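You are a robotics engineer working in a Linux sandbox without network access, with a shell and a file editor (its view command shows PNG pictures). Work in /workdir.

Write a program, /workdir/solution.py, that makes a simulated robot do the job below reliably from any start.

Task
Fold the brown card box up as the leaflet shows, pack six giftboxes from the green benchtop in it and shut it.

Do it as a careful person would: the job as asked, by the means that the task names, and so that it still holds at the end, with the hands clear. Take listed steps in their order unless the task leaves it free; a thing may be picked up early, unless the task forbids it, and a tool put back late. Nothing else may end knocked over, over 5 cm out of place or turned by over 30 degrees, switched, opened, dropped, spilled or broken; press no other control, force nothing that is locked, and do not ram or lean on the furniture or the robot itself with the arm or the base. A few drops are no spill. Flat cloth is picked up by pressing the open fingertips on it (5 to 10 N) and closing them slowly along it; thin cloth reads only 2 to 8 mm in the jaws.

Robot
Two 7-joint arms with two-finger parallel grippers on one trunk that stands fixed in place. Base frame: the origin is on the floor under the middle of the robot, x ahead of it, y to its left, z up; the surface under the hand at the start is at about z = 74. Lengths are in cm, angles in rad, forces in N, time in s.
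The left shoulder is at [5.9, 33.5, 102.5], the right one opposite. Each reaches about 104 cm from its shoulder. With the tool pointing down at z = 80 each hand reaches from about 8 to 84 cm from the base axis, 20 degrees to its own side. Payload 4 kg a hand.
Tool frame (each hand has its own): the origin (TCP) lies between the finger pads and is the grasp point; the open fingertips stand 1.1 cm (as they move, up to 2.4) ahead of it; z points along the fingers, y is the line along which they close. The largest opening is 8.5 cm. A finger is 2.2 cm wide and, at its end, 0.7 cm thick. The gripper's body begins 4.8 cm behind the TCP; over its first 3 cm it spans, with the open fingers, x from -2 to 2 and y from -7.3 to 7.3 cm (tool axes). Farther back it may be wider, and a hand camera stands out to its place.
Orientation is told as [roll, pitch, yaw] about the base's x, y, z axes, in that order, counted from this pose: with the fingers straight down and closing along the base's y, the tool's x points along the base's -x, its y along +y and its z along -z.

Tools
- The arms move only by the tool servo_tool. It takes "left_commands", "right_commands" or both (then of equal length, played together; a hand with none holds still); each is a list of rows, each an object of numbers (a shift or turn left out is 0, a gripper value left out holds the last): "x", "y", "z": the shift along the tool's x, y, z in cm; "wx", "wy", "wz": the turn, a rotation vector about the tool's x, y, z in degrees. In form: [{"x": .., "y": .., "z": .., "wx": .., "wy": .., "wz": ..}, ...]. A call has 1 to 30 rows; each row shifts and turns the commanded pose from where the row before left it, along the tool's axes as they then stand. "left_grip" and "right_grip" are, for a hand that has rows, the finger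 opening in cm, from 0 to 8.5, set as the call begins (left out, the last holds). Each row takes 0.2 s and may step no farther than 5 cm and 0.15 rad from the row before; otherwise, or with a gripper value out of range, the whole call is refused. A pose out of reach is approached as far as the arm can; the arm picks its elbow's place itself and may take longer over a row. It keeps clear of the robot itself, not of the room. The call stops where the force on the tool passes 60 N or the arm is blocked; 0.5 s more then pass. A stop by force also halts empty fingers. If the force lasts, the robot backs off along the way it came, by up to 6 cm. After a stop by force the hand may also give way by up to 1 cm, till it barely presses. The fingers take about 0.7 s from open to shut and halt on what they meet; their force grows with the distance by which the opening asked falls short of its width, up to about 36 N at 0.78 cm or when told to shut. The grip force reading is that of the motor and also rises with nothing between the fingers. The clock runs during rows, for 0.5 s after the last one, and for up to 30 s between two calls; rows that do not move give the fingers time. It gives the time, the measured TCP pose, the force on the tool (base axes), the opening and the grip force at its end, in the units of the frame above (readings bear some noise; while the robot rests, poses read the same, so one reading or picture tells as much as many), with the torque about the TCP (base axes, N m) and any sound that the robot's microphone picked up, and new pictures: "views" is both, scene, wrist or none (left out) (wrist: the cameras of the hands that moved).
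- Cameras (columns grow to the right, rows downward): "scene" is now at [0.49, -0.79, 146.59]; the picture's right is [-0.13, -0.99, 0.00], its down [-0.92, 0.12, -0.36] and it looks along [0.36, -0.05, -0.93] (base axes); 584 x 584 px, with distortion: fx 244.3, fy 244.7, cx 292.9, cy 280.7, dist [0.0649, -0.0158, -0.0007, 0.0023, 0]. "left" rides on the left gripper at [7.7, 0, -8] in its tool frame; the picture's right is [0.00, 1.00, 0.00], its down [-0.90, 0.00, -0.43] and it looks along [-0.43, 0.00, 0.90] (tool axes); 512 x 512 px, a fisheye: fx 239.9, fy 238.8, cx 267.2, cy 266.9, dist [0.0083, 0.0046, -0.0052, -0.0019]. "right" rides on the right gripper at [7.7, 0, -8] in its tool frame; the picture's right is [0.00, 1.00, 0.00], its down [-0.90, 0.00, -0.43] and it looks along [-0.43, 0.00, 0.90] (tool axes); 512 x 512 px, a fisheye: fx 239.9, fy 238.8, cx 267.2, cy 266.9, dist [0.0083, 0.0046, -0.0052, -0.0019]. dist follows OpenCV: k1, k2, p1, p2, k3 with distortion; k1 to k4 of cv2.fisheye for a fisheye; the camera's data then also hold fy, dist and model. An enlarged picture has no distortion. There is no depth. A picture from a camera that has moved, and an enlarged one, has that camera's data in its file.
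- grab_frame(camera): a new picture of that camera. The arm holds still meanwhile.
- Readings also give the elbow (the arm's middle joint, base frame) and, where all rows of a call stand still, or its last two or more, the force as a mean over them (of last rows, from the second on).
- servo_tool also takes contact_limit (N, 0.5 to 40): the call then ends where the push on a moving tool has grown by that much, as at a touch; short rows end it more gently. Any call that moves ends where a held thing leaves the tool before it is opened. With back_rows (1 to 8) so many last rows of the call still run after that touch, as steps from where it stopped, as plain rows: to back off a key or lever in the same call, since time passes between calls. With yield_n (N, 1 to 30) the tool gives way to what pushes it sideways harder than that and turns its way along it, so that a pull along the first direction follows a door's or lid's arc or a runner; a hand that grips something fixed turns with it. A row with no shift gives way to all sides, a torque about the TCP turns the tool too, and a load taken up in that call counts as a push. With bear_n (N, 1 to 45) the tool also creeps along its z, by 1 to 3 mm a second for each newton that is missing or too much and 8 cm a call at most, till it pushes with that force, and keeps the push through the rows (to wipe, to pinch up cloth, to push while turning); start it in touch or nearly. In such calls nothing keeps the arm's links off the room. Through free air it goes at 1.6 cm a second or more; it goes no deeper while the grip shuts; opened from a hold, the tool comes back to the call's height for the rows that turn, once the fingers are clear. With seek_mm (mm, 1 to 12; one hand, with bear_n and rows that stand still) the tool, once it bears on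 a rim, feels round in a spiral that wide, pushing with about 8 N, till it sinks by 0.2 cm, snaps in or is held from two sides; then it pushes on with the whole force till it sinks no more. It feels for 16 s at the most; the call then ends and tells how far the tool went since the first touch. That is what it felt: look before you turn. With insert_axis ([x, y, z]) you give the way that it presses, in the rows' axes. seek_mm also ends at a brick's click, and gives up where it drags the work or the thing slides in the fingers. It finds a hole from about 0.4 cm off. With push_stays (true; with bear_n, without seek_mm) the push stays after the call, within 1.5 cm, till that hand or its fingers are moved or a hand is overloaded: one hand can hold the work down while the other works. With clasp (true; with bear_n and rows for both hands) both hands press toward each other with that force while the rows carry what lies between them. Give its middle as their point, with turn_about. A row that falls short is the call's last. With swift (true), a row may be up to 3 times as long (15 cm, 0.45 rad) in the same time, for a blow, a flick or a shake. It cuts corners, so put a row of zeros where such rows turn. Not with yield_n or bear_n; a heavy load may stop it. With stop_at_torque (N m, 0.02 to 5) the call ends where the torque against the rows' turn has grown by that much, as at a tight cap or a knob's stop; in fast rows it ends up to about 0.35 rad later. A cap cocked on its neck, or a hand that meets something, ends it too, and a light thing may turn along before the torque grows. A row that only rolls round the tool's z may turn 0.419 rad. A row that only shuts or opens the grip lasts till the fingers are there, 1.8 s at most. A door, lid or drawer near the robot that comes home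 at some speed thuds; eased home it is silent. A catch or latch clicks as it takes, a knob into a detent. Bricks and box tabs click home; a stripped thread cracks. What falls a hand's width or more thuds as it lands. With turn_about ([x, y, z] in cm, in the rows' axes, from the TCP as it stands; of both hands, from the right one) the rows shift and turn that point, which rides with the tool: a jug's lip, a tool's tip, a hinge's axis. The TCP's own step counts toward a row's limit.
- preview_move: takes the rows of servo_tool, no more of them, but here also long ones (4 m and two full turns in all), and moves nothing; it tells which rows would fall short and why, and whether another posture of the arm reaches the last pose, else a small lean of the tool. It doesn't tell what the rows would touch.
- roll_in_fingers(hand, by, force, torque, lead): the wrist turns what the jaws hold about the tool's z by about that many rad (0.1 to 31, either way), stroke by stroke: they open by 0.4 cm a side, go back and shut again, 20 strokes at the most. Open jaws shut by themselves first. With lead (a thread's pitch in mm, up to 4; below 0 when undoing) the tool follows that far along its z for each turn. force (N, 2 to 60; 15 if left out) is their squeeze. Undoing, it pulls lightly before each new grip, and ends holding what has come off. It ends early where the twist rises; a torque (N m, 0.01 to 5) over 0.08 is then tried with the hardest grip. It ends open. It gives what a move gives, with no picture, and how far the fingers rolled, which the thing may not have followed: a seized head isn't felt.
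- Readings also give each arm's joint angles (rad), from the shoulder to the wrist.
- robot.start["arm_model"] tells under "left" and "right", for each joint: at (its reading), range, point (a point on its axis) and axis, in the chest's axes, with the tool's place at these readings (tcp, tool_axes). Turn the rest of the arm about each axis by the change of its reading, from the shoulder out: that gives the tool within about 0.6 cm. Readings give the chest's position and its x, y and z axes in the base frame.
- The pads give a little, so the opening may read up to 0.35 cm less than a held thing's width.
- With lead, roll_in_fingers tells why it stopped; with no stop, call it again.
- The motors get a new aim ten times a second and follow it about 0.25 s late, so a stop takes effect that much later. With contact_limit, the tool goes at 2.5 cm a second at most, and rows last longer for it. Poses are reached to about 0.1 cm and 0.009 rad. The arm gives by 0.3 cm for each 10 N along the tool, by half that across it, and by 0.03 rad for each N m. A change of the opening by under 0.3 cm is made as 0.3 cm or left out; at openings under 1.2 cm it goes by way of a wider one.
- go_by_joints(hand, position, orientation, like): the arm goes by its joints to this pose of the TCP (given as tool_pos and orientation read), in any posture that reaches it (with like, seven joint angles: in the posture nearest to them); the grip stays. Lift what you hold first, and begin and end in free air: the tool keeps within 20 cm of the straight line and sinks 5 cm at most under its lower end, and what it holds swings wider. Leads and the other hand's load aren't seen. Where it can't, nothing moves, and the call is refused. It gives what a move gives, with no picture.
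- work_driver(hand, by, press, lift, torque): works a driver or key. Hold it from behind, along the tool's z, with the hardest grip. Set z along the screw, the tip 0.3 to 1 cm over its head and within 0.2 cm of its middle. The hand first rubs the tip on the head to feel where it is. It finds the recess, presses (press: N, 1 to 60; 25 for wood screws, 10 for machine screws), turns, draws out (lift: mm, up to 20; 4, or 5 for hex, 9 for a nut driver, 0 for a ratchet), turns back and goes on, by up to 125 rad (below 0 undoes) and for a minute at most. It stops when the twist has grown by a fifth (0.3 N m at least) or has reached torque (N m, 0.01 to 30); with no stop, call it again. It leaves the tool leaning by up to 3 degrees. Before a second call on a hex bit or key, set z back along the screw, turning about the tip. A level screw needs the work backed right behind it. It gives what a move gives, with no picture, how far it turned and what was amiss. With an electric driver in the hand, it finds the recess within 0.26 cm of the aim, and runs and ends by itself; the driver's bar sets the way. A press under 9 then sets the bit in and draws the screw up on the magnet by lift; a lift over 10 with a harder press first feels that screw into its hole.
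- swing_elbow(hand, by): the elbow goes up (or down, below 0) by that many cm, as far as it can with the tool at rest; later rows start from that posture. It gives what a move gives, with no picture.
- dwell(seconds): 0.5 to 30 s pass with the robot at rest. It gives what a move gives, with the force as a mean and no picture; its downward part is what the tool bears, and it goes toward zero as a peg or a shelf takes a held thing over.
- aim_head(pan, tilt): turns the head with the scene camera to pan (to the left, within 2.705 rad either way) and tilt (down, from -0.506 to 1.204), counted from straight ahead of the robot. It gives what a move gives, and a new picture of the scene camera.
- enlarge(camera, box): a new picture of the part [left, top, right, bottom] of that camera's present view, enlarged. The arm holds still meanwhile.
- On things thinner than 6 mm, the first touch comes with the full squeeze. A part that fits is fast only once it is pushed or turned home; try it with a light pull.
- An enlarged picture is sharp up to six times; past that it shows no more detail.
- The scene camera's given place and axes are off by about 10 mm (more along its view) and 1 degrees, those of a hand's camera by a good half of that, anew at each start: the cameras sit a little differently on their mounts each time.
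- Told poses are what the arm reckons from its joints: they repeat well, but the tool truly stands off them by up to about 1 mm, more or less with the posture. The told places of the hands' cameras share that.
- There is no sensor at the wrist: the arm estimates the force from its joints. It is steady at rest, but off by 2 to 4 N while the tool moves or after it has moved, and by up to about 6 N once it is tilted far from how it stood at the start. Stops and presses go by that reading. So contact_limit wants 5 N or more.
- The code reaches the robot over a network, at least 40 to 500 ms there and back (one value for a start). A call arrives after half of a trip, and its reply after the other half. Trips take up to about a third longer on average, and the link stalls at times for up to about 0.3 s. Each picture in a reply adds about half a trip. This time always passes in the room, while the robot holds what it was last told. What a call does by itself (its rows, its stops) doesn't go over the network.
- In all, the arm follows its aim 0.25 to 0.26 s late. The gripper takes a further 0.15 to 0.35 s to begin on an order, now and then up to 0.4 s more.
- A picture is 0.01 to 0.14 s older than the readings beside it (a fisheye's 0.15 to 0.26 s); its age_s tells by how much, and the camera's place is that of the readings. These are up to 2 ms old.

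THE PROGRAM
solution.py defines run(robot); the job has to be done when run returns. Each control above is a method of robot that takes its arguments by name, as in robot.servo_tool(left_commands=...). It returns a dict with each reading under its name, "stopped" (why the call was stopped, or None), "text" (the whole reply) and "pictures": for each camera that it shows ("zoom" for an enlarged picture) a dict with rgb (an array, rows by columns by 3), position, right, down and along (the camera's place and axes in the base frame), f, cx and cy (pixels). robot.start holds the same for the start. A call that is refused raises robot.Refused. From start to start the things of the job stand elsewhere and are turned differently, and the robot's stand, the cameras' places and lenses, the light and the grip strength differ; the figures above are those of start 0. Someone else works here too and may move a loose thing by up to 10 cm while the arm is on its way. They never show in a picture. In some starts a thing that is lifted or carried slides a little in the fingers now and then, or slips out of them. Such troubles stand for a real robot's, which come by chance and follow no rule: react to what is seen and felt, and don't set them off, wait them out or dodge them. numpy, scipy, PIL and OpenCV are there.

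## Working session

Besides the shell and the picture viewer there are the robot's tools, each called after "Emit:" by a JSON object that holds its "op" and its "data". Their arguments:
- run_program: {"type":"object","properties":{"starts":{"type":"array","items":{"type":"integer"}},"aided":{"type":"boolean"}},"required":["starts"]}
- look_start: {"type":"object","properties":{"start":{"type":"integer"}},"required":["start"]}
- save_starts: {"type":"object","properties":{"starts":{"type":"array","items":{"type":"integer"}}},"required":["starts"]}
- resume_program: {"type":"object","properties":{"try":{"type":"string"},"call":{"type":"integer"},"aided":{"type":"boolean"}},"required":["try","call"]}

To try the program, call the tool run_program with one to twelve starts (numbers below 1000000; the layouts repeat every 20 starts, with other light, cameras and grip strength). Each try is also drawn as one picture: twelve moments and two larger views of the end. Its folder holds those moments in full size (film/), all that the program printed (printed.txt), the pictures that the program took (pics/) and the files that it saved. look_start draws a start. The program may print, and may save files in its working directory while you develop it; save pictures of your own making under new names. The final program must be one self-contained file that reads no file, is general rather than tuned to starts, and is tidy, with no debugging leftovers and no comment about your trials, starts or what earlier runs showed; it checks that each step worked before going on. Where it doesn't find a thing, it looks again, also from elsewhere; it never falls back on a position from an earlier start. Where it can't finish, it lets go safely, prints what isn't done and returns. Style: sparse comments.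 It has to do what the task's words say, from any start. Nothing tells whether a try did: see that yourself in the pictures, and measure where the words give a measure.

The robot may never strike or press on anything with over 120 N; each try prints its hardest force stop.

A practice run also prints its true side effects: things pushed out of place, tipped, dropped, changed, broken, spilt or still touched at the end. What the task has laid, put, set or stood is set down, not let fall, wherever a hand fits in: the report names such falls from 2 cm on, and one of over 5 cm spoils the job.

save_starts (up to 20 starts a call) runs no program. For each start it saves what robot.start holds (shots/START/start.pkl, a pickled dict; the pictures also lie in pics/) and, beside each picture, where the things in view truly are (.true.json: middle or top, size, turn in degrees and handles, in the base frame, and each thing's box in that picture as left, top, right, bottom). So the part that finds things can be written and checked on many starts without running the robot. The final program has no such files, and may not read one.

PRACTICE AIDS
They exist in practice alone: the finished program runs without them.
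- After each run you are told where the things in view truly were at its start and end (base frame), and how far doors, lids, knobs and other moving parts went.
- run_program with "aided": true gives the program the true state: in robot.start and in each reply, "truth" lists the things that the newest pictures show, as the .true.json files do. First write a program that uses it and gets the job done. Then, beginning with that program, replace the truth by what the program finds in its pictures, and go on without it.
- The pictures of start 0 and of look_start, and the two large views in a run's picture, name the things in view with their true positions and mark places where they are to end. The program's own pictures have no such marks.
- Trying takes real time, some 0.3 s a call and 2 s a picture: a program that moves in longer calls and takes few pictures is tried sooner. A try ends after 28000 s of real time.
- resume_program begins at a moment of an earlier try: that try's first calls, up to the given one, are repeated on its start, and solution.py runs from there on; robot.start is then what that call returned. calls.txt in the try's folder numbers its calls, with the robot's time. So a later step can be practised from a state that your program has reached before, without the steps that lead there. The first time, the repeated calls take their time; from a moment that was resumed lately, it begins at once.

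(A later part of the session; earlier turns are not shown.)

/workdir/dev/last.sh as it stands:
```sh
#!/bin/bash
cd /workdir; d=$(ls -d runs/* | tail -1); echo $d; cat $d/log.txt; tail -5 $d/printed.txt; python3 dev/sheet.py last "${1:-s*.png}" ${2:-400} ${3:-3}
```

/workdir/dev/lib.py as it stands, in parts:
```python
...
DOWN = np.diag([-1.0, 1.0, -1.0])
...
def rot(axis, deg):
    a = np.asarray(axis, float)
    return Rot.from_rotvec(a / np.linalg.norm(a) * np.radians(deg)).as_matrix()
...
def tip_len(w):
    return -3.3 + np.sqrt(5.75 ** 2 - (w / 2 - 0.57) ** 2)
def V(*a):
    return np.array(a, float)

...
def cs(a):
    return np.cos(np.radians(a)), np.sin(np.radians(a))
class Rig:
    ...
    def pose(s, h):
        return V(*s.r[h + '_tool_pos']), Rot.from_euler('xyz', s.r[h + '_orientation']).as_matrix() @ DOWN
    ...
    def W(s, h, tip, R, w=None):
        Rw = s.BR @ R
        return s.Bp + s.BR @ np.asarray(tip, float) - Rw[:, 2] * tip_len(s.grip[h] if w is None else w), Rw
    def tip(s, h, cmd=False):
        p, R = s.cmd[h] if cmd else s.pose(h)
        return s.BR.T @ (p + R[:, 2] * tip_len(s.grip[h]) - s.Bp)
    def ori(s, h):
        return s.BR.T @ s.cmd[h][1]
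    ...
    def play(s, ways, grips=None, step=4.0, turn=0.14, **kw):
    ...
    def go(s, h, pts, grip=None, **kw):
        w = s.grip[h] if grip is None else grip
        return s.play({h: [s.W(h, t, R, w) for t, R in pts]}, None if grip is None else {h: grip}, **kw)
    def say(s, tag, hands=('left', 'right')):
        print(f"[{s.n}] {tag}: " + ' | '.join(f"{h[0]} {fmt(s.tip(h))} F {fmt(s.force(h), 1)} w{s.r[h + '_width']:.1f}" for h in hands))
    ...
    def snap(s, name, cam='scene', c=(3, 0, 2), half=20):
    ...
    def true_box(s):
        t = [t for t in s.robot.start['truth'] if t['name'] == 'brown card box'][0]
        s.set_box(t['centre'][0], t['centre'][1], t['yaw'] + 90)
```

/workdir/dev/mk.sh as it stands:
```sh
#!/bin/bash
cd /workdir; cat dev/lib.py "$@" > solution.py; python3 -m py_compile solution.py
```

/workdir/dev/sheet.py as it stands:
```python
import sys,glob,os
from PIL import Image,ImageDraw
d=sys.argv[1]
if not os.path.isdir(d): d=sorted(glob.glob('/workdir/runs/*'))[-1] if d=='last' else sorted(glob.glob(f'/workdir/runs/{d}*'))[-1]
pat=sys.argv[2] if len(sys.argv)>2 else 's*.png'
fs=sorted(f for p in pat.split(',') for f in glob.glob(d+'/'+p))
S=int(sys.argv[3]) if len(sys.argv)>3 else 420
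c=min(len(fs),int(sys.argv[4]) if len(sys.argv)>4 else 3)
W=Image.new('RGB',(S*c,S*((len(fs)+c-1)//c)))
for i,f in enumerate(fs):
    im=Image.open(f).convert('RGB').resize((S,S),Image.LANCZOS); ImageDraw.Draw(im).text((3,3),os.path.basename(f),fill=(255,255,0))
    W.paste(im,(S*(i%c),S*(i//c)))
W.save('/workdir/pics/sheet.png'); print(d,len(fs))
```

```bash
cd /workdir && cat > dev/e4.py <<'E'
def run(robot):
    g = Rig(robot); g.true_box()
    RR = rot(X, 60) @ rot(Z, -90) @ DOWN
    g.play({'left': [g.W('left', (0, 6, 12), rot(Z, 0) @ DOWN, 2)]}, {'left': 2})
    def zoom(name, cam, P, half):
        k = robot.grab_frame(camera=cam)['pictures'][cam]
        d = P - k['position']; x, y, z = d @ k['right'], d @ k['down'], d @ k['along']
        r = np.hypot(x, y); th = np.arctan2(r, z)
        px, py = k['f'] * th * x / r + k['cx'], k['f'] * th * y / r + k['cy']
        Image.fromarray(robot.enlarge(camera=cam, box=[int(px - half), int(py - half), int(px + half), int(py + half)])['pictures']['zoom']['rgb']).save(name)
    p, R = g.pose('left')
    zoom('s1.png', 'left', p + R[:, 2] * 1.2, 60)
    RR = rot(X, 50) @ DOWN
    g.go('left', [((0, 6, 12), rot(Z, 90) @ DOWN)])
    g.go('right', [((0, -8, 20), RR), ((0, -6, 16), RR)])
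    p, R = g.pose('left')
    zoom('s2.png', 'right', p + R[:, 2] * 1.2, 50)
    g.snap('x', 'right')
    g.go('left', [((0, 6, 12), rot(Z, 40) @ DOWN)])
    zoom('s3.png', 'right', p + R[:, 2] * 1.2, 50)
E
dev/mk.sh dev/e4.py
```

```text
(no output)
```

Emit:
{"op": "run_program", "data": {"starts": [0], "aided": false}}

```text
start 0: the program crashed; ended at 0 s after 0 calls; force stops 0; side effects: none; picture: runs/006_start0/film.png
truly, at the start (base frame, cm): brown card box middle [42.2, 2.9, 74.1], turned -91.0 degrees; giftbox middle [28.6, 23.1, 74.8], turned -115.0 degrees; brown card box inside top [42.4, 2.9, 74.3], turned -91.0 degrees; giftbox middle [42.4, 23.7, 74.8], turned -90.0 degrees; giftbox middle [52.7, -21.5, 74.8], turned -63.0 degrees; giftbox middle [29.4, -20.5, 74.8], turned -96.0 degrees; giftbox middle [51.0, 22.2, 74.8], turned -61.0 degrees; giftbox middle [38.8, -16.4, 74.8], turned -116.0 degrees; brown card box right back ear middle [51.0, -9.3, 74.1], turned to 0.0 degrees (shut 90.0, open 0.0); brown card box right lid wing middle [60.0, -8.6, 74.1], turned to 0.0 degrees (shut 90.0, open 0.0); brown card box right side middle [42.0, -9.2, 74.1], turned to 0.0 degrees (shut 90.0, open 0.0); brown card box left back ear middle [51.5, 14.8, 74.1], turned to 0.0 degrees (shut 90.0, open 0.0); brown card box left side middle [42.5, 15.0, 74.1], turned to 0.0 degrees (shut 90.0, open 0.0); brown card box back wall middle [51.3, 2.8, 74.1], turned to -0.0 degrees (shut 90.0, open 0.0); brown card box lid middle [59.9, 2.6, 74.1], turned to 0.0 degrees (shut 90.0, open 0.0); brown card box right front ear middle [32.7, -9.0, 74.1], turned to 0.0 degrees (shut 90.0, open 0.0)
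truly, at the end (base frame, cm): brown card box middle [42.2, 2.9, 74.1], turned -91.0 degrees; giftbox middle [28.6, 23.1, 74.8], turned -115.0 degrees; brown card box inside top [42.4, 2.9, 74.3], turned -91.0 degrees; giftbox middle [42.4, 23.7, 74.8], turned -90.0 degrees; giftbox middle [52.7, -21.5, 74.8], turned -63.0 degrees; giftbox middle [29.4, -20.5, 74.8], turned -96.0 degrees; giftbox middle [51.0, 22.2, 74.8], turned -61.0 degrees; giftbox middle [38.8, -16.4, 74.8], turned -116.0 degrees; brown card box right back ear middle [51.0, -9.3, 74.1], turned to 0.0 degrees (shut 90.0, open 0.0); brown card box right lid wing middle [60.0, -8.6, 74.1], turned to 0.0 degrees (shut 90.0, open 0.0); brown card box right side middle [42.0, -9.2, 74.1], turned to 0.0 degrees (shut 90.0, open 0.0); brown card box left back ear middle [51.5, 14.8, 74.1], turned to 0.0 degrees (shut 90.0, open 0.0); brown card box left side middle [42.5, 15.0, 74.1], turned to 0.0 degrees (shut 90.0, open 0.0); brown card box back wall middle [51.3, 2.8, 74.1], turned to -0.0 degrees (shut 90.0, open 0.0); brown card box lid middle [59.9, 2.6, 74.1], turned to 0.0 degrees (shut 90.0, open 0.0); brown card box right front ear middle [32.7, -9.0, 74.1], turned to 0.0 degrees (shut 90.0, open 0.0)
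truly, parts that move: brown card box right back ear turns from 90 (shut) to 0 (open) degrees: 0 at the start, 0 to 0 on the way, 0 at the end; brown card box right lid wing turns from 90 (shut) to 0 (open) degrees: 0 at the start, 0 to 0 on the way, 0 at the end; brown card box right side turns from 90 (shut) to 0 (open) degrees: 0 at the start, 0 to 0 on the way, 0 at the end; brown card box left back ear turns from 90 (shut) to 0 (open) degrees: 0 at the start, 0 to 0 on the way, 0 at the end; brown card box left side turns from 90 (shut) to 0 (open) degrees: 0 at the start, 0 to 0 on the way, 0 at the end; brown card box back wall turns from 90 (shut) to 0 (open) degrees: -0 at the start, -0 to -0 on the way, -0 at the end; brown card box lid turns from 90 (shut) to 0 (open) degrees: 0 at the start, 0 to 0 on the way, 0 at the end; brown card box right front ear turns from 90 (shut) to 0 (open) degrees: 0 at the start, 0 to 0 on the way, 0 at the end
Traceback (most recent call last):
  File "solution.py", line 115, in run
    g = Rig(robot); g.true_box()
                    ~~~~~~~~~~^^
  File "solution.py", line 112, in true_box
    t = [t for t in s.robot.start['truth'] if t['name'] == 'brown card box'][0]
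                    ~~~~~~~~~~~~~^^^^^^^^^
KeyError: 'truth'
```

Emit:
{"op": "run_program", "data": {"starts": [0], "aided": true}}

```text
start 0: the program ran to its end; ended at 13 s after 11 calls; force stops 0; side effects: none; picture: runs/007_start0/film.png
truly, at the start (base frame, cm): brown card box middle [42.2, 2.9, 74.1], turned -91.0 degrees; giftbox middle [28.6, 23.1, 74.8], turned -115.0 degrees; brown card box inside top [42.4, 2.9, 74.3], turned -91.0 degrees; giftbox middle [42.4, 23.7, 74.8], turned -90.0 degrees; giftbox middle [52.7, -21.5, 74.8], turned -63.0 degrees; giftbox middle [29.4, -20.5, 74.8], turned -96.0 degrees; giftbox middle [51.0, 22.2, 74.8], turned -61.0 degrees; giftbox middle [38.8, -16.4, 74.8], turned -116.0 degrees; brown card box right back ear middle [51.0, -9.3, 74.1], turned to 0.0 degrees (shut 90.0, open 0.0); brown card box right lid wing middle [60.0, -8.6, 74.1], turned to 0.0 degrees (shut 90.0, open 0.0); brown card box right side middle [42.0, -9.2, 74.1], turned to 0.0 degrees (shut 90.0, open 0.0); brown card box left back ear middle [51.5, 14.8, 74.1], turned to 0.0 degrees (shut 90.0, open 0.0); brown card box left side middle [42.5, 15.0, 74.1], turned to 0.0 degrees (shut 90.0, open 0.0); brown card box back wall middle [51.3, 2.8, 74.1], turned to -0.0 degrees (shut 90.0, open 0.0); brown card box lid middle [59.9, 2.6, 74.1], turned to 0.0 degrees (shut 90.0, open 0.0); brown card box right front ear middle [32.7, -9.0, 74.1], turned to 0.0 degrees (shut 90.0, open 0.0)
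truly, at the end (base frame, cm): brown card box middle [42.2, 2.9, 74.1], turned -91.0 degrees; giftbox middle [28.6, 23.1, 74.8], turned -115.0 degrees; brown card box inside top [42.4, 2.9, 74.3], turned -91.0 degrees; giftbox middle [42.4, 23.7, 74.8], turned -90.0 degrees; giftbox middle [52.7, -21.5, 74.8], turned -63.0 degrees; giftbox middle [29.4, -20.5, 74.8], turned -96.0 degrees; giftbox middle [51.0, 22.2, 74.8], turned -61.0 degrees; giftbox middle [38.8, -16.4, 74.8], turned -116.0 degrees; brown card box left side middle [42.5, 15.0, 74.1], turned to 0.0 degrees (shut 90.0, open 0.0); brown card box right side middle [42.0, -9.2, 74.1], turned to 0.0 degrees (shut 90.0, open 0.0); brown card box front wall middle [33.1, 3.1, 74.1], turned to -0.0 degrees (shut 90.0, open 0.0); brown card box left back ear middle [51.5, 14.8, 74.1], turned to 0.0 degrees (shut 90.0, open 0.0); brown card box left front ear middle [33.2, 15.2, 74.1], turned to 0.0 degrees (shut 90.0, open 0.0); brown card box back wall middle [51.3, 2.8, 74.1], turned to -0.0 degrees (shut 90.0, open 0.0); brown card box wall top middle [30.8, 3.2, 74.1], turned to -0.0 degrees (shut 90.0, open 0.0); brown card box right back ear middle [51.0, -9.3, 74.1], turned to 0.0 degrees (shut 90.0, open 0.0)
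truly, parts that move: brown card box right back ear turns from 90 (shut) to 0 (open) degrees: 0 at the start, 0 to 0 on the way, 0 at the end; brown card box right lid wing turns from 90 (shut) to 0 (open) degrees: 0 at the start, 0 to 0 on the way, 0 at the end; brown card box right side turns from 90 (shut) to 0 (open) degrees: 0 at the start, 0 to 0 on the way, 0 at the end; brown card box left back ear turns from 90 (shut) to 0 (open) degrees: 0 at the start, 0 to 0 on the way, 0 at the end; brown card box left side turns from 90 (shut) to 0 (open) degrees: 0 at the start, 0 to 0 on the way, 0 at the end; brown card box back wall turns from 90 (shut) to 0 (open) degrees: -0 at the start, -0 to -0 on the way, -0 at the end; brown card box lid turns from 90 (shut) to 0 (open) degrees: 0 at the start, 0 to 0 on the way, 0 at the end; brown card box right front ear turns from 90 (shut) to 0 (open) degrees: 0 at the start, 0 to 0 on the way, 0 at the end
```

```bash
/workdir/dev/last.sh 's*.png' 500 2
```

```text
runs/007_start0
[4] x: box (0.0 0.0 0.1) yaw -1.0 tilt 0
/workdir/runs/007_start0 4
```

View /workdir/pics/sheet.png

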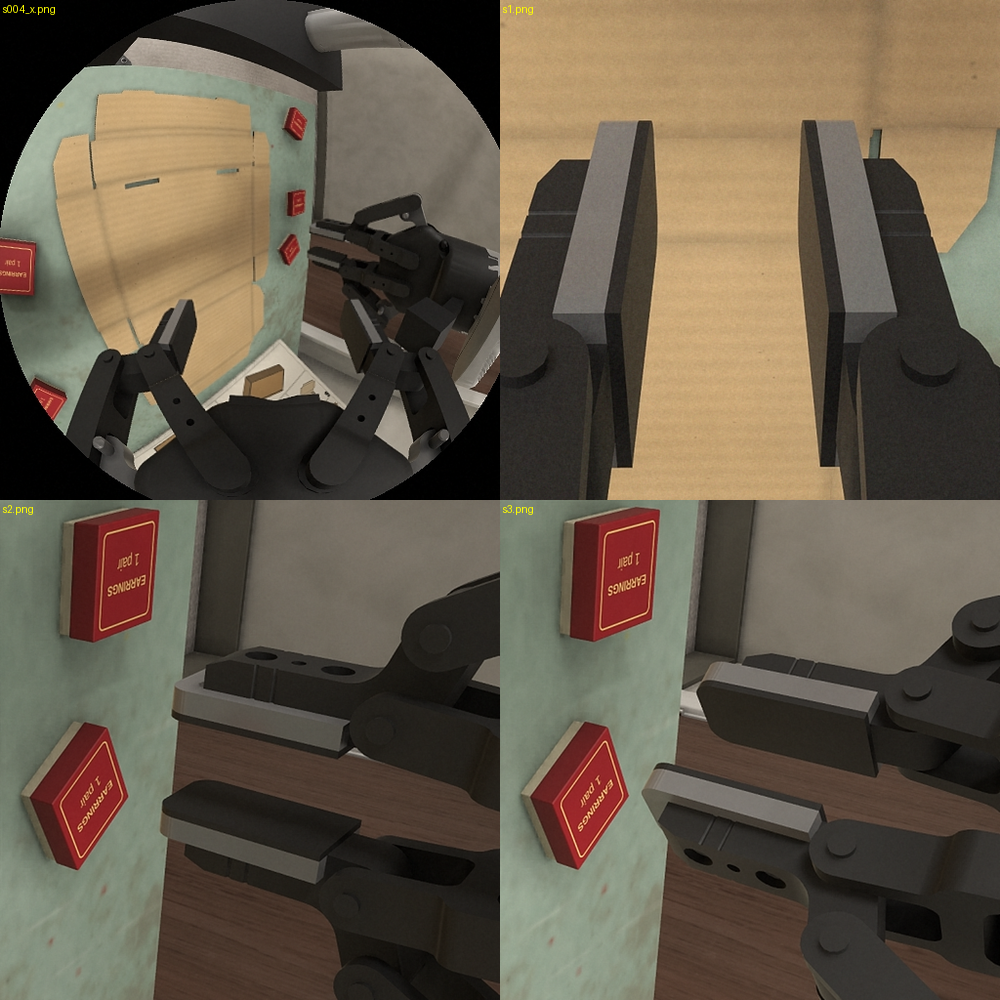

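```bash
cd /workdir && cat > dev/e2.py <<'E'
def run(robot):
    g = Rig(robot); g.true_box()
    RR = rot(X, 15) @ DOWN
    g.play({'left': [g.W('left', (0, 15.6, 6), DOWN, 0)], 'right': [g.W('right', (0, -3, 6), RR, 0)]}, {'left': 0, 'right': 0})
    g.go('right', [((0, -3, 1.2), RR)])
    g.go('right', [((0, -3, -0.9), RR)], step=0.5)
    L = ('left',)
    for name, R, off, z0 in (('back', DOWN, 0.6, -0.1), ('corner', rot(Z, 45) @ DOWN, 1.15, -0.1), ('side', rot(Z, 90) @ DOWN, 1.1, -0.1)):
        g.go('left', [(g.tip('left') * V(1, 1, 0) + V(0, 2, 6), g.ori('left')), ((0, 16, 6), R), ((0, 16, 1), R)])
        g.go('left', [((0, 14.05 + off + 0.3, z0), R)] * 2, step=0.5); g.say(name, L)
        for d in (0.3, 0.6, 0.9):
            g.go('left', [((0, 14.05 + off - d, z0), R)] * 3, step=0.2); g.say(f'd{d}', L)
        for a in (4, 8, 12, 16, 20):
            c, s = cs(a)
            g.go('left', [((0, 10.15 + 3.9 * c - d + off, z0 + 3.9 * s), R)], step=0.3); g.say(f'a{a}', L)
        g.snap(name, 'left')
        if g.ang.get('left side', 0) > 5: break
    for a in (30, 45, 60, 75, 90):
        c, s = cs(a)
        g.go('left', [((0, 10.15 + 3.0 * c + off, min(2.2, z0 + 3.3 * s)), R)], step=0.3); g.say(f'a{a}')
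        g.snap('b', 'left')
    g.go('left', [((0, 15, 2.2), R)])
    g.snap('c', 'left')
    robot.dwell(seconds=10)
    g.snap('c', 'left')
E
dev/mk.sh dev/e2.py
```

```text
(no output)
```

Emit:
{"op": "run_program", "data": {"starts": [0], "aided": true}}

```text
start 0: the program ran to its end; ended at 40 s after 28 calls; force stops 0; side effects: order box is still touched; picture: runs/008_start0/film.png
truly, at the start (base frame, cm): brown card box middle [42.2, 2.9, 74.1], turned -91.0 degrees; giftbox middle [28.6, 23.1, 74.8], turned -115.0 degrees; brown card box inside top [42.4, 2.9, 74.3], turned -91.0 degrees; giftbox middle [42.4, 23.7, 74.8], turned -90.0 degrees; giftbox middle [52.7, -21.5, 74.8], turned -63.0 degrees; giftbox middle [29.4, -20.5, 74.8], turned -96.0 degrees; giftbox middle [51.0, 22.2, 74.8], turned -61.0 degrees; giftbox middle [38.8, -16.4, 74.8], turned -116.0 degrees; brown card box right back ear middle [51.0, -9.3, 74.1], turned to 0.0 degrees (shut 90.0, open 0.0); brown card box right lid wing middle [60.0, -8.6, 74.1], turned to 0.0 degrees (shut 90.0, open 0.0); brown card box right side middle [42.0, -9.2, 74.1], turned to 0.0 degrees (shut 90.0, open 0.0); brown card box left back ear middle [51.5, 14.8, 74.1], turned to 0.0 degrees (shut 90.0, open 0.0); brown card box left side middle [42.5, 15.0, 74.1], turned to 0.0 degrees (shut 90.0, open 0.0); brown card box back wall middle [51.3, 2.8, 74.1], turned to -0.0 degrees (shut 90.0, open 0.0); brown card box lid middle [59.9, 2.6, 74.1], turned to 0.0 degrees (shut 90.0, open 0.0); brown card box right front ear middle [32.7, -9.0, 74.1], turned to 0.0 degrees (shut 90.0, open 0.0)
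truly, at the end (base frame, cm): brown card box middle [42.3, 2.9, 74.1], turned -91.0 degrees; giftbox middle [28.6, 23.1, 74.8], turned -115.0 degrees; brown card box inside top [42.4, 2.9, 74.3], turned -91.0 degrees; giftbox middle [42.4, 23.7, 74.8], turned -90.0 degrees; giftbox middle [52.7, -21.5, 74.8], turned -63.0 degrees; giftbox middle [29.4, -20.5, 74.8], turned -96.0 degrees; giftbox middle [51.0, 22.2, 74.8], turned -61.0 degrees; giftbox middle [38.8, -16.4, 74.8], turned -116.0 degrees; brown card box left side middle [42.5, 14.5, 75.5], turned to 42.9 degrees (shut 90.0, open 0.0); brown card box right side middle [42.1, -9.2, 74.1], turned to 0.0 degrees (shut 90.0, open 0.0); brown card box back wall middle [51.4, 2.8, 74.1], turned to 0.0 degrees (shut 90.0, open 0.0); brown card box left front ear middle [33.2, 14.6, 75.5], turned to 0.0 degrees (shut 90.0, open 0.0); brown card box front wall middle [33.1, 3.1, 74.1], turned to 0.0 degrees (shut 90.0, open 0.0); brown card box left back ear middle [51.5, 14.3, 75.5], turned to 0.0 degrees (shut 90.0, open 0.0); brown card box wall top middle [30.9, 3.1, 74.2], turned to -0.0 degrees (shut 90.0, open 0.0); brown card box right back ear middle [51.1, -9.3, 74.2], turned to 0.0 degrees (shut 90.0, open 0.0)
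truly, parts that move: brown card box right back ear turns from 90 (shut) to 0 (open) degrees: 0 at the start, 0 to 0 on the way, 0 at the end; brown card box right lid wing turns from 90 (shut) to 0 (open) degrees: 0 at the start, 0 to 0 on the way, 0 at the end; brown card box right side turns from 90 (shut) to 0 (open) degrees: 0 at the start, 0 to 0 on the way, 0 at the end; brown card box left back ear turns from 90 (shut) to 0 (open) degrees: 0 at the start, 0 to 0 on the way, 0 at the end; brown card box left side turns from 90 (shut) to 0 (open) degrees: 0 at the start, 0 to 93.7 on the way, 42.9 at the end; brown card box back wall turns from 90 (shut) to 0 (open) degrees: -0 at the start, -0 to -0 on the way, 0 at the end; brown card box lid turns from 90 (shut) to 0 (open) degrees: 0 at the start, 0 to 0 on the way, 0 at the end; brown card box right front ear turns from 90 (shut) to 0 (open) degrees: 0 at the start, 0 to 0 on the way, 0 at the end
```

```bash
/workdir/dev/last.sh 's*.png' 330 4
```

```text
runs/008_start0
[5] back: l (-0.09 14.96 -0.01) F (0.6 1.8 1.5) w0.0
[6] d0.3: l (-0.00 14.62 -0.00) F (0.8 5.7 2.5) w0.0
[7] d0.6: l (0.00 14.58 -0.00) F (1.1 9.5 3.2) w0.0
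[8] d0.9: l (0.00 14.52 -0.02) F (0.6 14.1 4.4) w0.0
[9] a4: l (0.01 14.51 0.11) F (2.3 13.3 -0.8) w0.0
[10] a8: l (-0.01 14.49 0.34) F (2.7 13.3 -1.3) w0.0
[11] a12: l (0.01 14.44 0.57) F (2.3 13.8 -1.3) w0.0
[12] a16: l (-0.00 14.39 0.85) F (3.3 13.8 -2.9) w0.0
[13] a20: l (0.00 14.30 1.15) F (2.7 14.4 -2.2) w0.0
[14] back: box (0.0 0.0 0.1) yaw -1.0 tilt 0, left side 18
[15] a30: l (-0.02 14.18 1.47) F (2.9 12.6 -2.4) w0.0 | r (0.09 -3.05 0.22) F (-3.9 -6.5 24.4) w0.0
[16] b: box (0.0 0.0 0.1) yaw -1.0 tilt 0, left side 22
[17] a45: l (-0.02 13.70 2.33) F (1.8 14.8 2.5) w0.0 | r (0.09 -3.06 0.22) F (-3.6 -6.2 23.7) w0.0
[18] b: box (0.0 0.0 0.1) yaw -1.0 tilt 0, left side 38
[19] a60: l (-0.02 13.29 2.63) F (1.2 19.4 9.8) w0.0 | r (0.09 -3.06 0.22) F (-3.6 -6.6 24.1) w0.0
[20] b: box (0.0 0.0 0.1) yaw -1.0 tilt 0, left side 45
[21] a75: l (-0.02 12.77 3.04) F (-1.6 21.4 20.4) w0.0 | r (0.11 -3.08 0.22) F (-3.5 -6.8 24.1) w0.0
[22] b: box (0.0 0.0 0.1) yaw -1.0 tilt 0, left side 55
[23] a90: l (0.06 10.81 3.47) F (-4.6 4.9 27.1) w0.0 | r (0.09 -3.10 0.23) F (-2.8 -6.2 22.7) w0.0
[24] b: box (0.1 0.0 0.1) yaw -1.0 tilt 0, left side 94
[26] c: box (0.1 0.0 0.1) yaw -1.0 tilt 0, left side 43
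[27] c: box (0.1 0.0 0.1) yaw -1.0 tilt 0, left side 43
/workdir/runs/008_start0 8
```

```bash
cd /workdir && cat > dev/e5.py <<'E'
def run(robot):
    g = Rig(robot); g.true_box()
    RR = rot(X, 15) @ DOWN
    g.play({'left': [g.W('left', (0, 15.6, 6), DOWN, 0)], 'right': [g.W('right', (0, -3, 6), RR, 0)]}, {'left': 0, 'right': 0})
    g.go('right', [((0, -3, 1.2), RR)])
    g.go('right', [((0, -3, -0.9), RR)], step=0.5)
    L = ('left',); R = DOWN
    g.go('left', [((0, 15.3, 1), R)])
    g.go('left', [((0, 15.1, -0.1), R), ((0, 13.75, -0.1), R)], step=0.4); g.say('pre')
    def arc(a, r, dz=0):
        c, s = cs(a)
        return ((0, 10.15 + r * c + 0.125 * s + 0.6, 0.125 + r * s - 0.125 * c + dz), R)
    g.go('left', [arc(a, np.interp(a, [0, 20, 50], [3.0, 3.0, 3.6]), 0.9 * cs(a)[1] * np.interp(a, [0, 20, 50], [1, 1, 0]) - 0.1) for a in range(4, 51, 4)]); g.say('a50', L)
    g.snap('a50', 'left')
    for top in (70, 100, 120, 140, 160, 175):
        if top == 70:
            g.go('left', [arc(a, 3.5) for a in range(55, 71, 5)])
        else:
            g.go('left', [arc(a, 3.3) for a in range(a0, top + 1, 5)])
        g.say(f'a{top}', L); g.snap(f'a{top}', 'left')
        a0 = max(20, top - 70)
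        g.go('left', [arc(a, 3.4) for a in range(top, a0 - 1, -10)]); g.say('back', L)
        g.snap(f'r{top}', 'left')
    robot.dwell(seconds=30)
    g.snap('c', 'left')
E
dev/mk.sh dev/e5.py
```

```text
(no output)
```

Emit:
{"op": "run_program", "data": {"starts": [0], "aided": true}}

```text
start 0: the program ran to its end; ended at 86 s after 33 calls; force stops 0; side effects: order box is still touched; picture: runs/009_start0/film.png
truly, at the start (base frame, cm): brown card box middle [42.2, 2.9, 74.1], turned -91.0 degrees; giftbox middle [28.6, 23.1, 74.8], turned -115.0 degrees; brown card box inside top [42.4, 2.9, 74.3], turned -91.0 degrees; giftbox middle [42.4, 23.7, 74.8], turned -90.0 degrees; giftbox middle [52.7, -21.5, 74.8], turned -63.0 degrees; giftbox middle [29.4, -20.5, 74.8], turned -96.0 degrees; giftbox middle [51.0, 22.2, 74.8], turned -61.0 degrees; giftbox middle [38.8, -16.4, 74.8], turned -116.0 degrees; brown card box right back ear middle [51.0, -9.3, 74.1], turned to 0.0 degrees (shut 90.0, open 0.0); brown card box right lid wing middle [60.0, -8.6, 74.1], turned to 0.0 degrees (shut 90.0, open 0.0); brown card box right side middle [42.0, -9.2, 74.1], turned to 0.0 degrees (shut 90.0, open 0.0); brown card box left back ear middle [51.5, 14.8, 74.1], turned to 0.0 degrees (shut 90.0, open 0.0); brown card box left side middle [42.5, 15.0, 74.1], turned to 0.0 degrees (shut 90.0, open 0.0); brown card box back wall middle [51.3, 2.8, 74.1], turned to -0.0 degrees (shut 90.0, open 0.0); brown card box lid middle [59.9, 2.6, 74.1], turned to 0.0 degrees (shut 90.0, open 0.0); brown card box right front ear middle [32.7, -9.0, 74.1], turned to 0.0 degrees (shut 90.0, open 0.0)
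truly, at the end (base frame, cm): brown card box middle [42.3, 3.1, 74.1], turned -91.0 degrees; giftbox middle [28.6, 23.1, 74.8], turned -115.0 degrees; brown card box inside top [42.5, 3.1, 74.3], turned -91.0 degrees; giftbox middle [42.4, 23.7, 74.8], turned -90.0 degrees; giftbox middle [52.7, -21.5, 74.8], turned -63.0 degrees; giftbox middle [29.4, -20.5, 74.8], turned -96.0 degrees; giftbox middle [51.0, 22.2, 74.8], turned -61.0 degrees; giftbox middle [38.8, -16.4, 74.8], turned -116.0 degrees; brown card box left side middle [42.5, 15.2, 74.3], turned to 3.8 degrees (shut 90.0, open 0.0); brown card box right side middle [42.2, -9.0, 74.1], turned to 0.0 degrees (shut 90.0, open 0.0); brown card box back wall middle [51.5, 2.9, 74.1], turned to 0.0 degrees (shut 90.0, open 0.0); brown card box front wall middle [33.2, 3.2, 74.1], turned to 0.0 degrees (shut 90.0, open 0.0); brown card box left front ear middle [33.3, 15.3, 74.3], turned to 0.0 degrees (shut 90.0, open 0.0); brown card box left back ear middle [51.6, 15.0, 74.3], turned to 0.0 degrees (shut 90.0, open 0.0); brown card box wall top middle [30.9, 3.2, 74.2], turned to -0.0 degrees (shut 90.0, open 0.0); brown card box right back ear middle [51.2, -9.1, 74.2], turned to 0.0 degrees (shut 90.0, open 0.0)
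truly, parts that move: brown card box right back ear turns from 90 (shut) to 0 (open) degrees: 0 at the start, 0 to 0 on the way, 0 at the end; brown card box right lid wing turns from 90 (shut) to 0 (open) degrees: 0 at the start, 0 to 0 on the way, 0 at the end; brown card box right side turns from 90 (shut) to 0 (open) degrees: 0 at the start, 0 to 0 on the way, 0 at the end; brown card box left back ear turns from 90 (shut) to 0 (open) degrees: 0 at the start, 0 to 0 on the way, 0 at the end; brown card box left side turns from 90 (shut) to 0 (open) degrees: 0 at the start, 0 to 3.8 on the way, 3.8 at the end; brown card box back wall turns from 90 (shut) to 0 (open) degrees: -0 at the start, -0 to -0 on the way, 0 at the end; brown card box lid turns from 90 (shut) to 0 (open) degrees: 0 at the start, 0 to 0 on the way, 0 at the end; brown card box right front ear turns from 90 (shut) to 0 (open) degrees: 0 at the start, 0 to 0 on the way, 0 at the end
```

```bash
/workdir/dev/last.sh 's*.png' 300 5
```

```text
runs/009_start0
[5] pre: l (-0.08 14.52 0.01) F (0.8 13.0 5.6) w0.0 | r (0.06 -2.96 0.22) F (-5.4 -5.1 25.1) w0.0
[6] a50: l (-0.01 13.19 2.71) F (-0.1 1.1 0.6) w0.0
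[7] a50: box (0.0 0.0 0.1) yaw -1.0 tilt 0, left side 4
[8] a70: l (-0.07 12.04 3.44) F (1.0 0.8 -0.3) w0.0
[9] a70: box (0.0 0.0 0.1) yaw -1.0 tilt 0, left side 4
[10] back: l (-0.07 13.92 1.18) F (-0.3 1.1 1.2) w0.0
[11] r70: box (0.0 0.0 0.1) yaw -1.0 tilt 0, left side 4
[12] a100: l (-0.06 10.24 3.39) F (1.4 1.3 -0.5) w0.0
[13] a100: box (0.1 0.1 0.1) yaw -1.0 tilt 0, left side 4
[14] back: l (-0.11 13.79 1.71) F (0.4 0.3 -0.2) w0.0
[15] r100: box (0.1 0.1 0.1) yaw -1.0 tilt 0, left side 4
[16] a120: l (-0.08 9.17 3.11) F (1.1 1.0 0.1) w0.0
[17] a120: box (0.1 0.1 0.1) yaw -1.0 tilt 0, left side 4
[18] back: l (-0.04 13.01 2.67) F (-0.5 -1.9 1.8) w0.0
[19] r120: box (0.1 0.1 0.1) yaw -1.0 tilt 0, left side 4
[20] a140: l (-0.07 8.31 2.39) F (1.4 -0.2 1.2) w0.0
[21] a140: box (0.1 0.1 0.1) yaw -1.0 tilt 0, left side 4
[22] back: l (-0.05 12.05 3.29) F (0.4 -1.3 0.6) w0.0
[23] r140: box (0.1 0.1 0.1) yaw -1.0 tilt 0, left side 4
[24] a160: l (-0.04 7.65 1.38) F (0.8 -0.2 0.1) w0.0
[25] a160: box (0.1 0.1 0.1) yaw -1.0 tilt 0, left side 4
[26] back: l (-0.06 10.83 3.52) F (0.9 -1.4 0.3) w0.0
[27] r160: box (0.1 0.1 0.1) yaw -1.0 tilt 0, left side 4
[28] a175: l (-0.09 7.45 0.48) F (0.1 0.7 -0.8) w0.0
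[29] a175: box (0.1 0.1 0.1) yaw -1.0 tilt 0, left side 4
[30] back: l (-0.05 9.92 3.42) F (0.3 -0.5 -0.8) w0.0
[31] r175: box (0.1 0.1 0.1) yaw -1.0 tilt 0, left side 4
[32] c: box (0.1 0.2 0.1) yaw -1.0 tilt 0, left side 4
/workdir/runs/009_start0 14
```

```bash
cd /workdir && cat > dev/e5.py <<'E'
def run(robot):
    g = Rig(robot); g.true_box()
    RR = rot(X, 15) @ DOWN
    g.play({'left': [g.W('left', (0, 15.6, 6), DOWN, 0)], 'right': [g.W('right', (0, -3, 6), RR, 0)]}, {'left': 0, 'right': 0})
    g.go('right', [((0, -3, 1.2), RR)])
    g.go('right', [((0, -3, -0.9), RR)], step=0.5)
    L = ('left',); R = DOWN
    g.go('left', [((0, 15.3, 1), R)])
    g.go('left', [((0, 15.1, -0.1), R), ((0, 13.7, -0.1), R)], step=0.4); g.say('pre')
    def arc(a, r, tilt, N=0, dz=0):
        c, s = cs(a)
        R = rot(X, -tilt) @ DOWN
        return (V(0, 10.15 + r * c + 0.125 * s - 0.06 * N * c, 0.125 + r * s - 0.125 * c - 0.03 * N * s + dz) + R[:, 1] * 0.6, R)
    I = np.interp
    for lo, hi in ((2, 10), (12, 20), (22, 30), (32, 40), (42, 50), (52, 60)):
        g.go('left', [arc(a, 3.9, I(a, [8, 30], [0, 25]), I(a, [30, 60], [15, 8]), I(a, [0, 20, 60], [-0.1, -0.15, -0.4])) for a in range(lo, hi + 1, 2)]); g.say(f'a{hi}', L)
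        g.snap('a', 'left')
    if g.ang['left side'] < 20: return
    a0 = 60
    for top in (70, 100, 120, 140, 160, 175):
        g.go('left', [arc(a, 3.4, 25) for a in range(a0, top + 1, 5)])
        g.say(f'a{top}', L); g.snap(f'a{top}', 'left')
        a0 = max(15, top - 75)
        g.go('left', [arc(a, 3.4, 25) for a in range(top, a0 - 1, -10)]); g.say('back', L)
        g.snap(f'r{top}', 'left')
    robot.dwell(seconds=30)
    g.snap('c', 'left')
E
dev/mk.sh dev/e5.py
```

```text
(no output)
```

Emit:
{"op": "run_program", "data": {"starts": [0], "aided": true}}

```text
start 0: the program ran to its end; ended at 96 s after 43 calls; force stops 0; side effects: order box is still touched; order box left side is still touched; picture: runs/010_start0/film.png
truly, at the start (base frame, cm): brown card box middle [42.2, 2.9, 74.1], turned -91.0 degrees; giftbox middle [28.6, 23.1, 74.8], turned -115.0 degrees; brown card box inside top [42.4, 2.9, 74.3], turned -91.0 degrees; giftbox middle [42.4, 23.7, 74.8], turned -90.0 degrees; giftbox middle [52.7, -21.5, 74.8], turned -63.0 degrees; giftbox middle [29.4, -20.5, 74.8], turned -96.0 degrees; giftbox middle [51.0, 22.2, 74.8], turned -61.0 degrees; giftbox middle [38.8, -16.4, 74.8], turned -116.0 degrees; brown card box right back ear middle [51.0, -9.3, 74.1], turned to 0.0 degrees (shut 90.0, open 0.0); brown card box right lid wing middle [60.0, -8.6, 74.1], turned to 0.0 degrees (shut 90.0, open 0.0); brown card box right side middle [42.0, -9.2, 74.1], turned to 0.0 degrees (shut 90.0, open 0.0); brown card box left back ear middle [51.5, 14.8, 74.1], turned to 0.0 degrees (shut 90.0, open 0.0); brown card box left side middle [42.5, 15.0, 74.1], turned to 0.0 degrees (shut 90.0, open 0.0); brown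 card box back wall middle [51.3, 2.8, 74.1], turned to -0.0 degrees (shut 90.0, open 0.0); brown card box lid middle [59.9, 2.6, 74.1], turned to 0.0 degrees (shut 90.0, open 0.0); brown card box right front ear middle [32.7, -9.0, 74.1], turned to 0.0 degrees (shut 90.0, open 0.0)
truly, at the end (base frame, cm): brown card box middle [42.4, 3.0, 74.1], turned -91.0 degrees; giftbox middle [28.6, 23.1, 74.8], turned -115.0 degrees; brown card box inside top [42.5, 3.0, 74.3], turned -91.0 degrees; giftbox middle [42.4, 23.7, 74.8], turned -90.0 degrees; giftbox middle [52.7, -21.5, 74.8], turned -63.0 degrees; giftbox middle [29.4, -20.5, 74.8], turned -96.0 degrees; giftbox middle [51.0, 22.2, 74.8], turned -61.0 degrees; giftbox middle [38.8, -16.4, 74.8], turned -116.0 degrees; brown card box left side middle [42.5, 12.6, 76.0], turned to 106.4 degrees (shut 90.0, open 0.0); brown card box right side middle [42.2, -9.1, 74.2], turned to 0.0 degrees (shut 90.0, open 0.0); brown card box left front ear middle [33.8, 14.2, 76.4], turned to -38.6 degrees (shut 90.0, open 0.0); brown card box left back ear middle [51.1, 13.8, 76.4], turned to -38.6 degrees (shut 90.0, open 0.0); brown card box back wall middle [51.5, 2.8, 74.1], turned to 0.0 degrees (shut 90.0, open 0.0); brown card box front wall middle [33.2, 3.1, 74.1], turned to 0.0 degrees (shut 90.0, open 0.0); brown card box wall top middle [30.9, 3.2, 74.2], turned to -0.0 degrees (shut 90.0, open 0.0); brown card box right back ear middle [51.2, -9.2, 74.2], turned to 0.0 degrees (shut 90.0, open 0.0)
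truly, parts that move: brown card box right back ear turns from 90 (shut) to 0 (open) degrees: 0 at the start, 0 to 0 on the way, 0 at the end; brown card box right lid wing turns from 90 (shut) to 0 (open) degrees: 0 at the start, 0 to 0 on the way, 0 at the end; brown card box right side turns from 90 (shut) to 0 (open) degrees: 0 at the start, 0 to 0 on the way, 0 at the end; brown card box left back ear turns from 90 (shut) to 0 (open) degrees: 0 at the start, -77.7 to 0 on the way, -38.6 at the end; brown card box left side turns from 90 (shut) to 0 (open) degrees: 0 at the start, 0 to 160.6 on the way, 106.4 at the end; brown card box back wall turns from 90 (shut) to 0 (open) degrees: -0 at the start, -0 to -0 on the way, 0 at the end; brown card box lid turns from 90 (shut) to 0 (open) degrees: 0 at the start, 0 to 0 on the way, 0 at the end; brown card box right front ear turns from 90 (shut) to 0 (open) degrees: 0 at the start, 0 to 0 on the way, 0 at the end
```

```bash
/workdir/dev/last.sh 's*.png' 300 5
```

```text
runs/010_start0
[5] pre: l (-0.06 14.51 0.01) F (1.1 14.6 4.0) w0.0 | r (0.08 -3.03 0.22) F (-5.3 -5.9 24.6) w0.0
[6] a10: l (-0.05 14.47 0.41) F (2.6 12.0 -1.1) w0.0
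[7] a: box (0.0 0.0 0.1) yaw -1.0 tilt 0, left side 6
[8] a20: l (-0.03 14.32 0.84) F (1.3 11.9 -0.9) w0.0
[9] a: box (0.0 0.0 0.1) yaw -1.0 tilt 0, left side 14
[10] a30: l (-0.01 14.07 1.22) F (-0.0 12.6 -1.5) w0.0
[11] a: box (0.1 0.0 0.1) yaw -1.0 tilt 0, left side 21
[12] a40: l (-0.03 13.82 1.78) F (0.4 12.5 0.2) w0.0
[13] a: box (0.1 0.0 0.1) yaw -1.0 tilt 0, left side 30
[14] a50: l (0.01 13.45 2.29) F (-0.0 12.1 2.9) w0.0
[15] a: box (0.1 0.0 0.1) yaw -1.0 tilt 0, left side 40
[16] a60: l (0.02 13.05 2.75) F (1.8 9.9 4.1) w0.0
[17] a: box (0.1 0.0 0.1) yaw -1.0 tilt 0, left side 49
[18] a70: l (0.02 12.38 3.25) F (1.6 7.9 4.4) w0.0
[19] a70: box (0.1 0.0 0.1) yaw -1.0 tilt 0, left side 61
[20] back: l (-0.00 14.18 1.11) F (1.5 5.1 4.7) w0.0
[21] r70: box (0.1 0.0 0.1) yaw -1.0 tilt 0, left side 18
[22] a100: l (-0.08 10.27 3.35) F (0.9 4.2 2.9) w0.0
[23] a100: box (0.1 0.0 0.1) yaw -1.0 tilt 0, left side 96
[24] back: l (-0.07 13.77 1.65) F (0.3 0.0 3.6) w0.0
[25] r100: box (0.1 0.0 0.1) yaw -1.0 tilt 0, left side 37
[26] a120: l (-0.03 9.11 3.07) F (0.0 4.1 1.1) w0.0
[27] a120: box (0.1 0.0 0.1) yaw -1.0 tilt 0, left side 116
[28] back: l (-0.08 12.83 2.52) F (1.9 -1.3 0.7) w0.0
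[29] r120: box (0.1 0.0 0.1) yaw -1.0 tilt 0, left side 60
[30] a140: l (-0.04 8.17 2.46) F (-1.2 4.8 3.8) w0.0
[31] a140: box (0.1 0.0 0.1) yaw -1.0 tilt 0, left side 135, left front ear -1, left back ear -1
[32] back: l (-0.10 11.92 3.16) F (1.6 -0.8 0.6) w0.0
[33] r140: box (0.1 0.0 0.1) yaw -1.0 tilt 0, left side 72, left front ear -1, left back ear -1
[34] a160: l (-0.02 7.73 1.94) F (-1.1 8.8 18.7) w0.0
[35] a160: box (0.1 0.0 0.1) yaw -1.0 tilt 0, left side 146, left front ear -26, left back ear -26
[36] back: l (-0.11 10.75 3.42) F (2.0 -0.3 0.4) w0.0
[37] r160: box (0.1 0.0 0.1) yaw -1.0 tilt 0, left side 90, left front ear -15, left back ear -15
[38] a175: l (-0.02 7.35 1.26) F (-1.2 7.5 22.7) w0.0
[39] a175: box (0.1 0.0 0.1) yaw -1.0 tilt 0, left side 161, left front ear -78, left back ear -78
[40] back: l (-0.09 9.80 3.32) F (1.2 -0.5 -0.3) w0.0
[41] r175: box (0.1 0.0 0.1) yaw -1.0 tilt 0, left side 106, left front ear -39, left back ear -39
[42] c: box (0.2 0.1 0.1) yaw -1.0 tilt 0, left side 106, left front ear -39, left back ear -39
/workdir/runs/010_start0 19
```

```bash
cd /workdir
cat > dev/st1.py <<'E'
I = np.interp
HAND = {1: 'left', -1: 'right'}
def at(u, v, z):
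    return V(u, v, z)
def rise(g, h, z=9):
    t = g.tip(h, True)
    g.go(h, [(V(t[0], t[1], z), g.ori(h))])
def hold(g, sg, u=0, v=4, R=None):
    R = rot(X, -20 * sg) @ DOWN if R is None else R
    h = HAND[sg]
    g.go(h, [((u, sg * v, 8), R), ((u, sg * v, 1.2), R)])
    g.go(h, [((u, sg * v, -0.8), R)], step=0.5)
def fold_side(g, sg, top=142):
    h = HAND[sg]
    def arc(a, r, tilt, N=0, dz=0):
        c, s = cs(a)
        R = rot(X, -tilt * sg) @ DOWN
        return (V(0, sg * (10.15 + r * c + 0.125 * s - 0.06 * N * c), 0.125 + r * s - 0.125 * c - 0.03 * N * s + dz) + sg * R[:, 1] * 0.6, R)
    g.go(h, [((0, sg * 15.3, 8), DOWN), ((0, sg * 15.3, 1), DOWN)])
    g.go(h, [((0, sg * 15.1, -0.1), DOWN), ((0, sg * 13.7, -0.1), DOWN)], step=0.4); g.say('pre')
    g.go(h, [arc(a, 3.9, I(a, [8, 30], [0, 25]), I(a, [30, 60], [15, 8]), I(a, [0, 20, 60], [-0.1, -0.15, -0.4])) for a in range(2, 61, 2)]); g.say('a60', (h,))
    g.go(h, [arc(a, I(a, [60, 90], [3.6, 3.4]), 25) for a in np.linspace(65, top, 16)]); g.say('top', (h,))
    g.snap('top', h)
    p, R = arc(90, 3.4, 25)
    g.go(h, [arc(a, 3.4, 25) for a in np.linspace(top, 90, 7)] + [(p + V(0, 3 * sg, 0), R), (p + V(0, 3 * sg, 5), R)])
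    g.snap('rest', h)
def fold_ear(g, sg, su, top=145):
    h = HAND[sg]
    def arc(a):
        c, s = cs(a)
        rho = 0.125 + 1.1 * abs(s) + 1.4 * abs(c)
        e, n = V(su * c, -sg * s, 0), V(su * s, sg * c, 0)
        return (V(su * 6.85, sg * 10.6, 2.6) + 2.8 * e + rho * n, DOWN)
    p = arc(-20)[0]
    g.go(h, [(p + V(0, 0, 4), DOWN), (p, DOWN)])
    g.go(h, [arc(a) for a in np.linspace(-10, top, 16)]); g.say('ear', (h,))
    g.snap('ear', h)
    p = arc(70)[0]
    g.go(h, [arc(a) for a in np.linspace(top, 70, 7)] + [(p + V(0, 0, 4), DOWN)])
    g.snap('rest', h)
def stage1(g):
    g.play({h: [g.W(h, (0, sg * 14, 10), DOWN, 0)] for sg, h in HAND.items()}, {'left': 0, 'right': 0})
    hold(g, -1); fold_side(g, 1)
    rise(g, 'right'); g.go('right', [((0, -15.3, 9), DOWN)])
    hold(g, 1); fold_side(g, -1)
    fold_ear(g, -1, -1); fold_ear(g, -1, 1)
    rise(g, 'left'); g.go('left', [((0, 14, 9), DOWN)])
    hold(g, -1)
    fold_ear(g, 1, 1); fold_ear(g, 1, -1)
    rise(g, 'right')
    g.play({h: [g.W(h, (0, sg * 18, 14), DOWN, 0)] for sg, h in HAND.items()})
    g.snap('all')
def run(robot):
    g = Rig(robot); g.true_box()
    stage1(g)
E
dev/mk.sh dev/st1.py
```

```text
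(no output)
```

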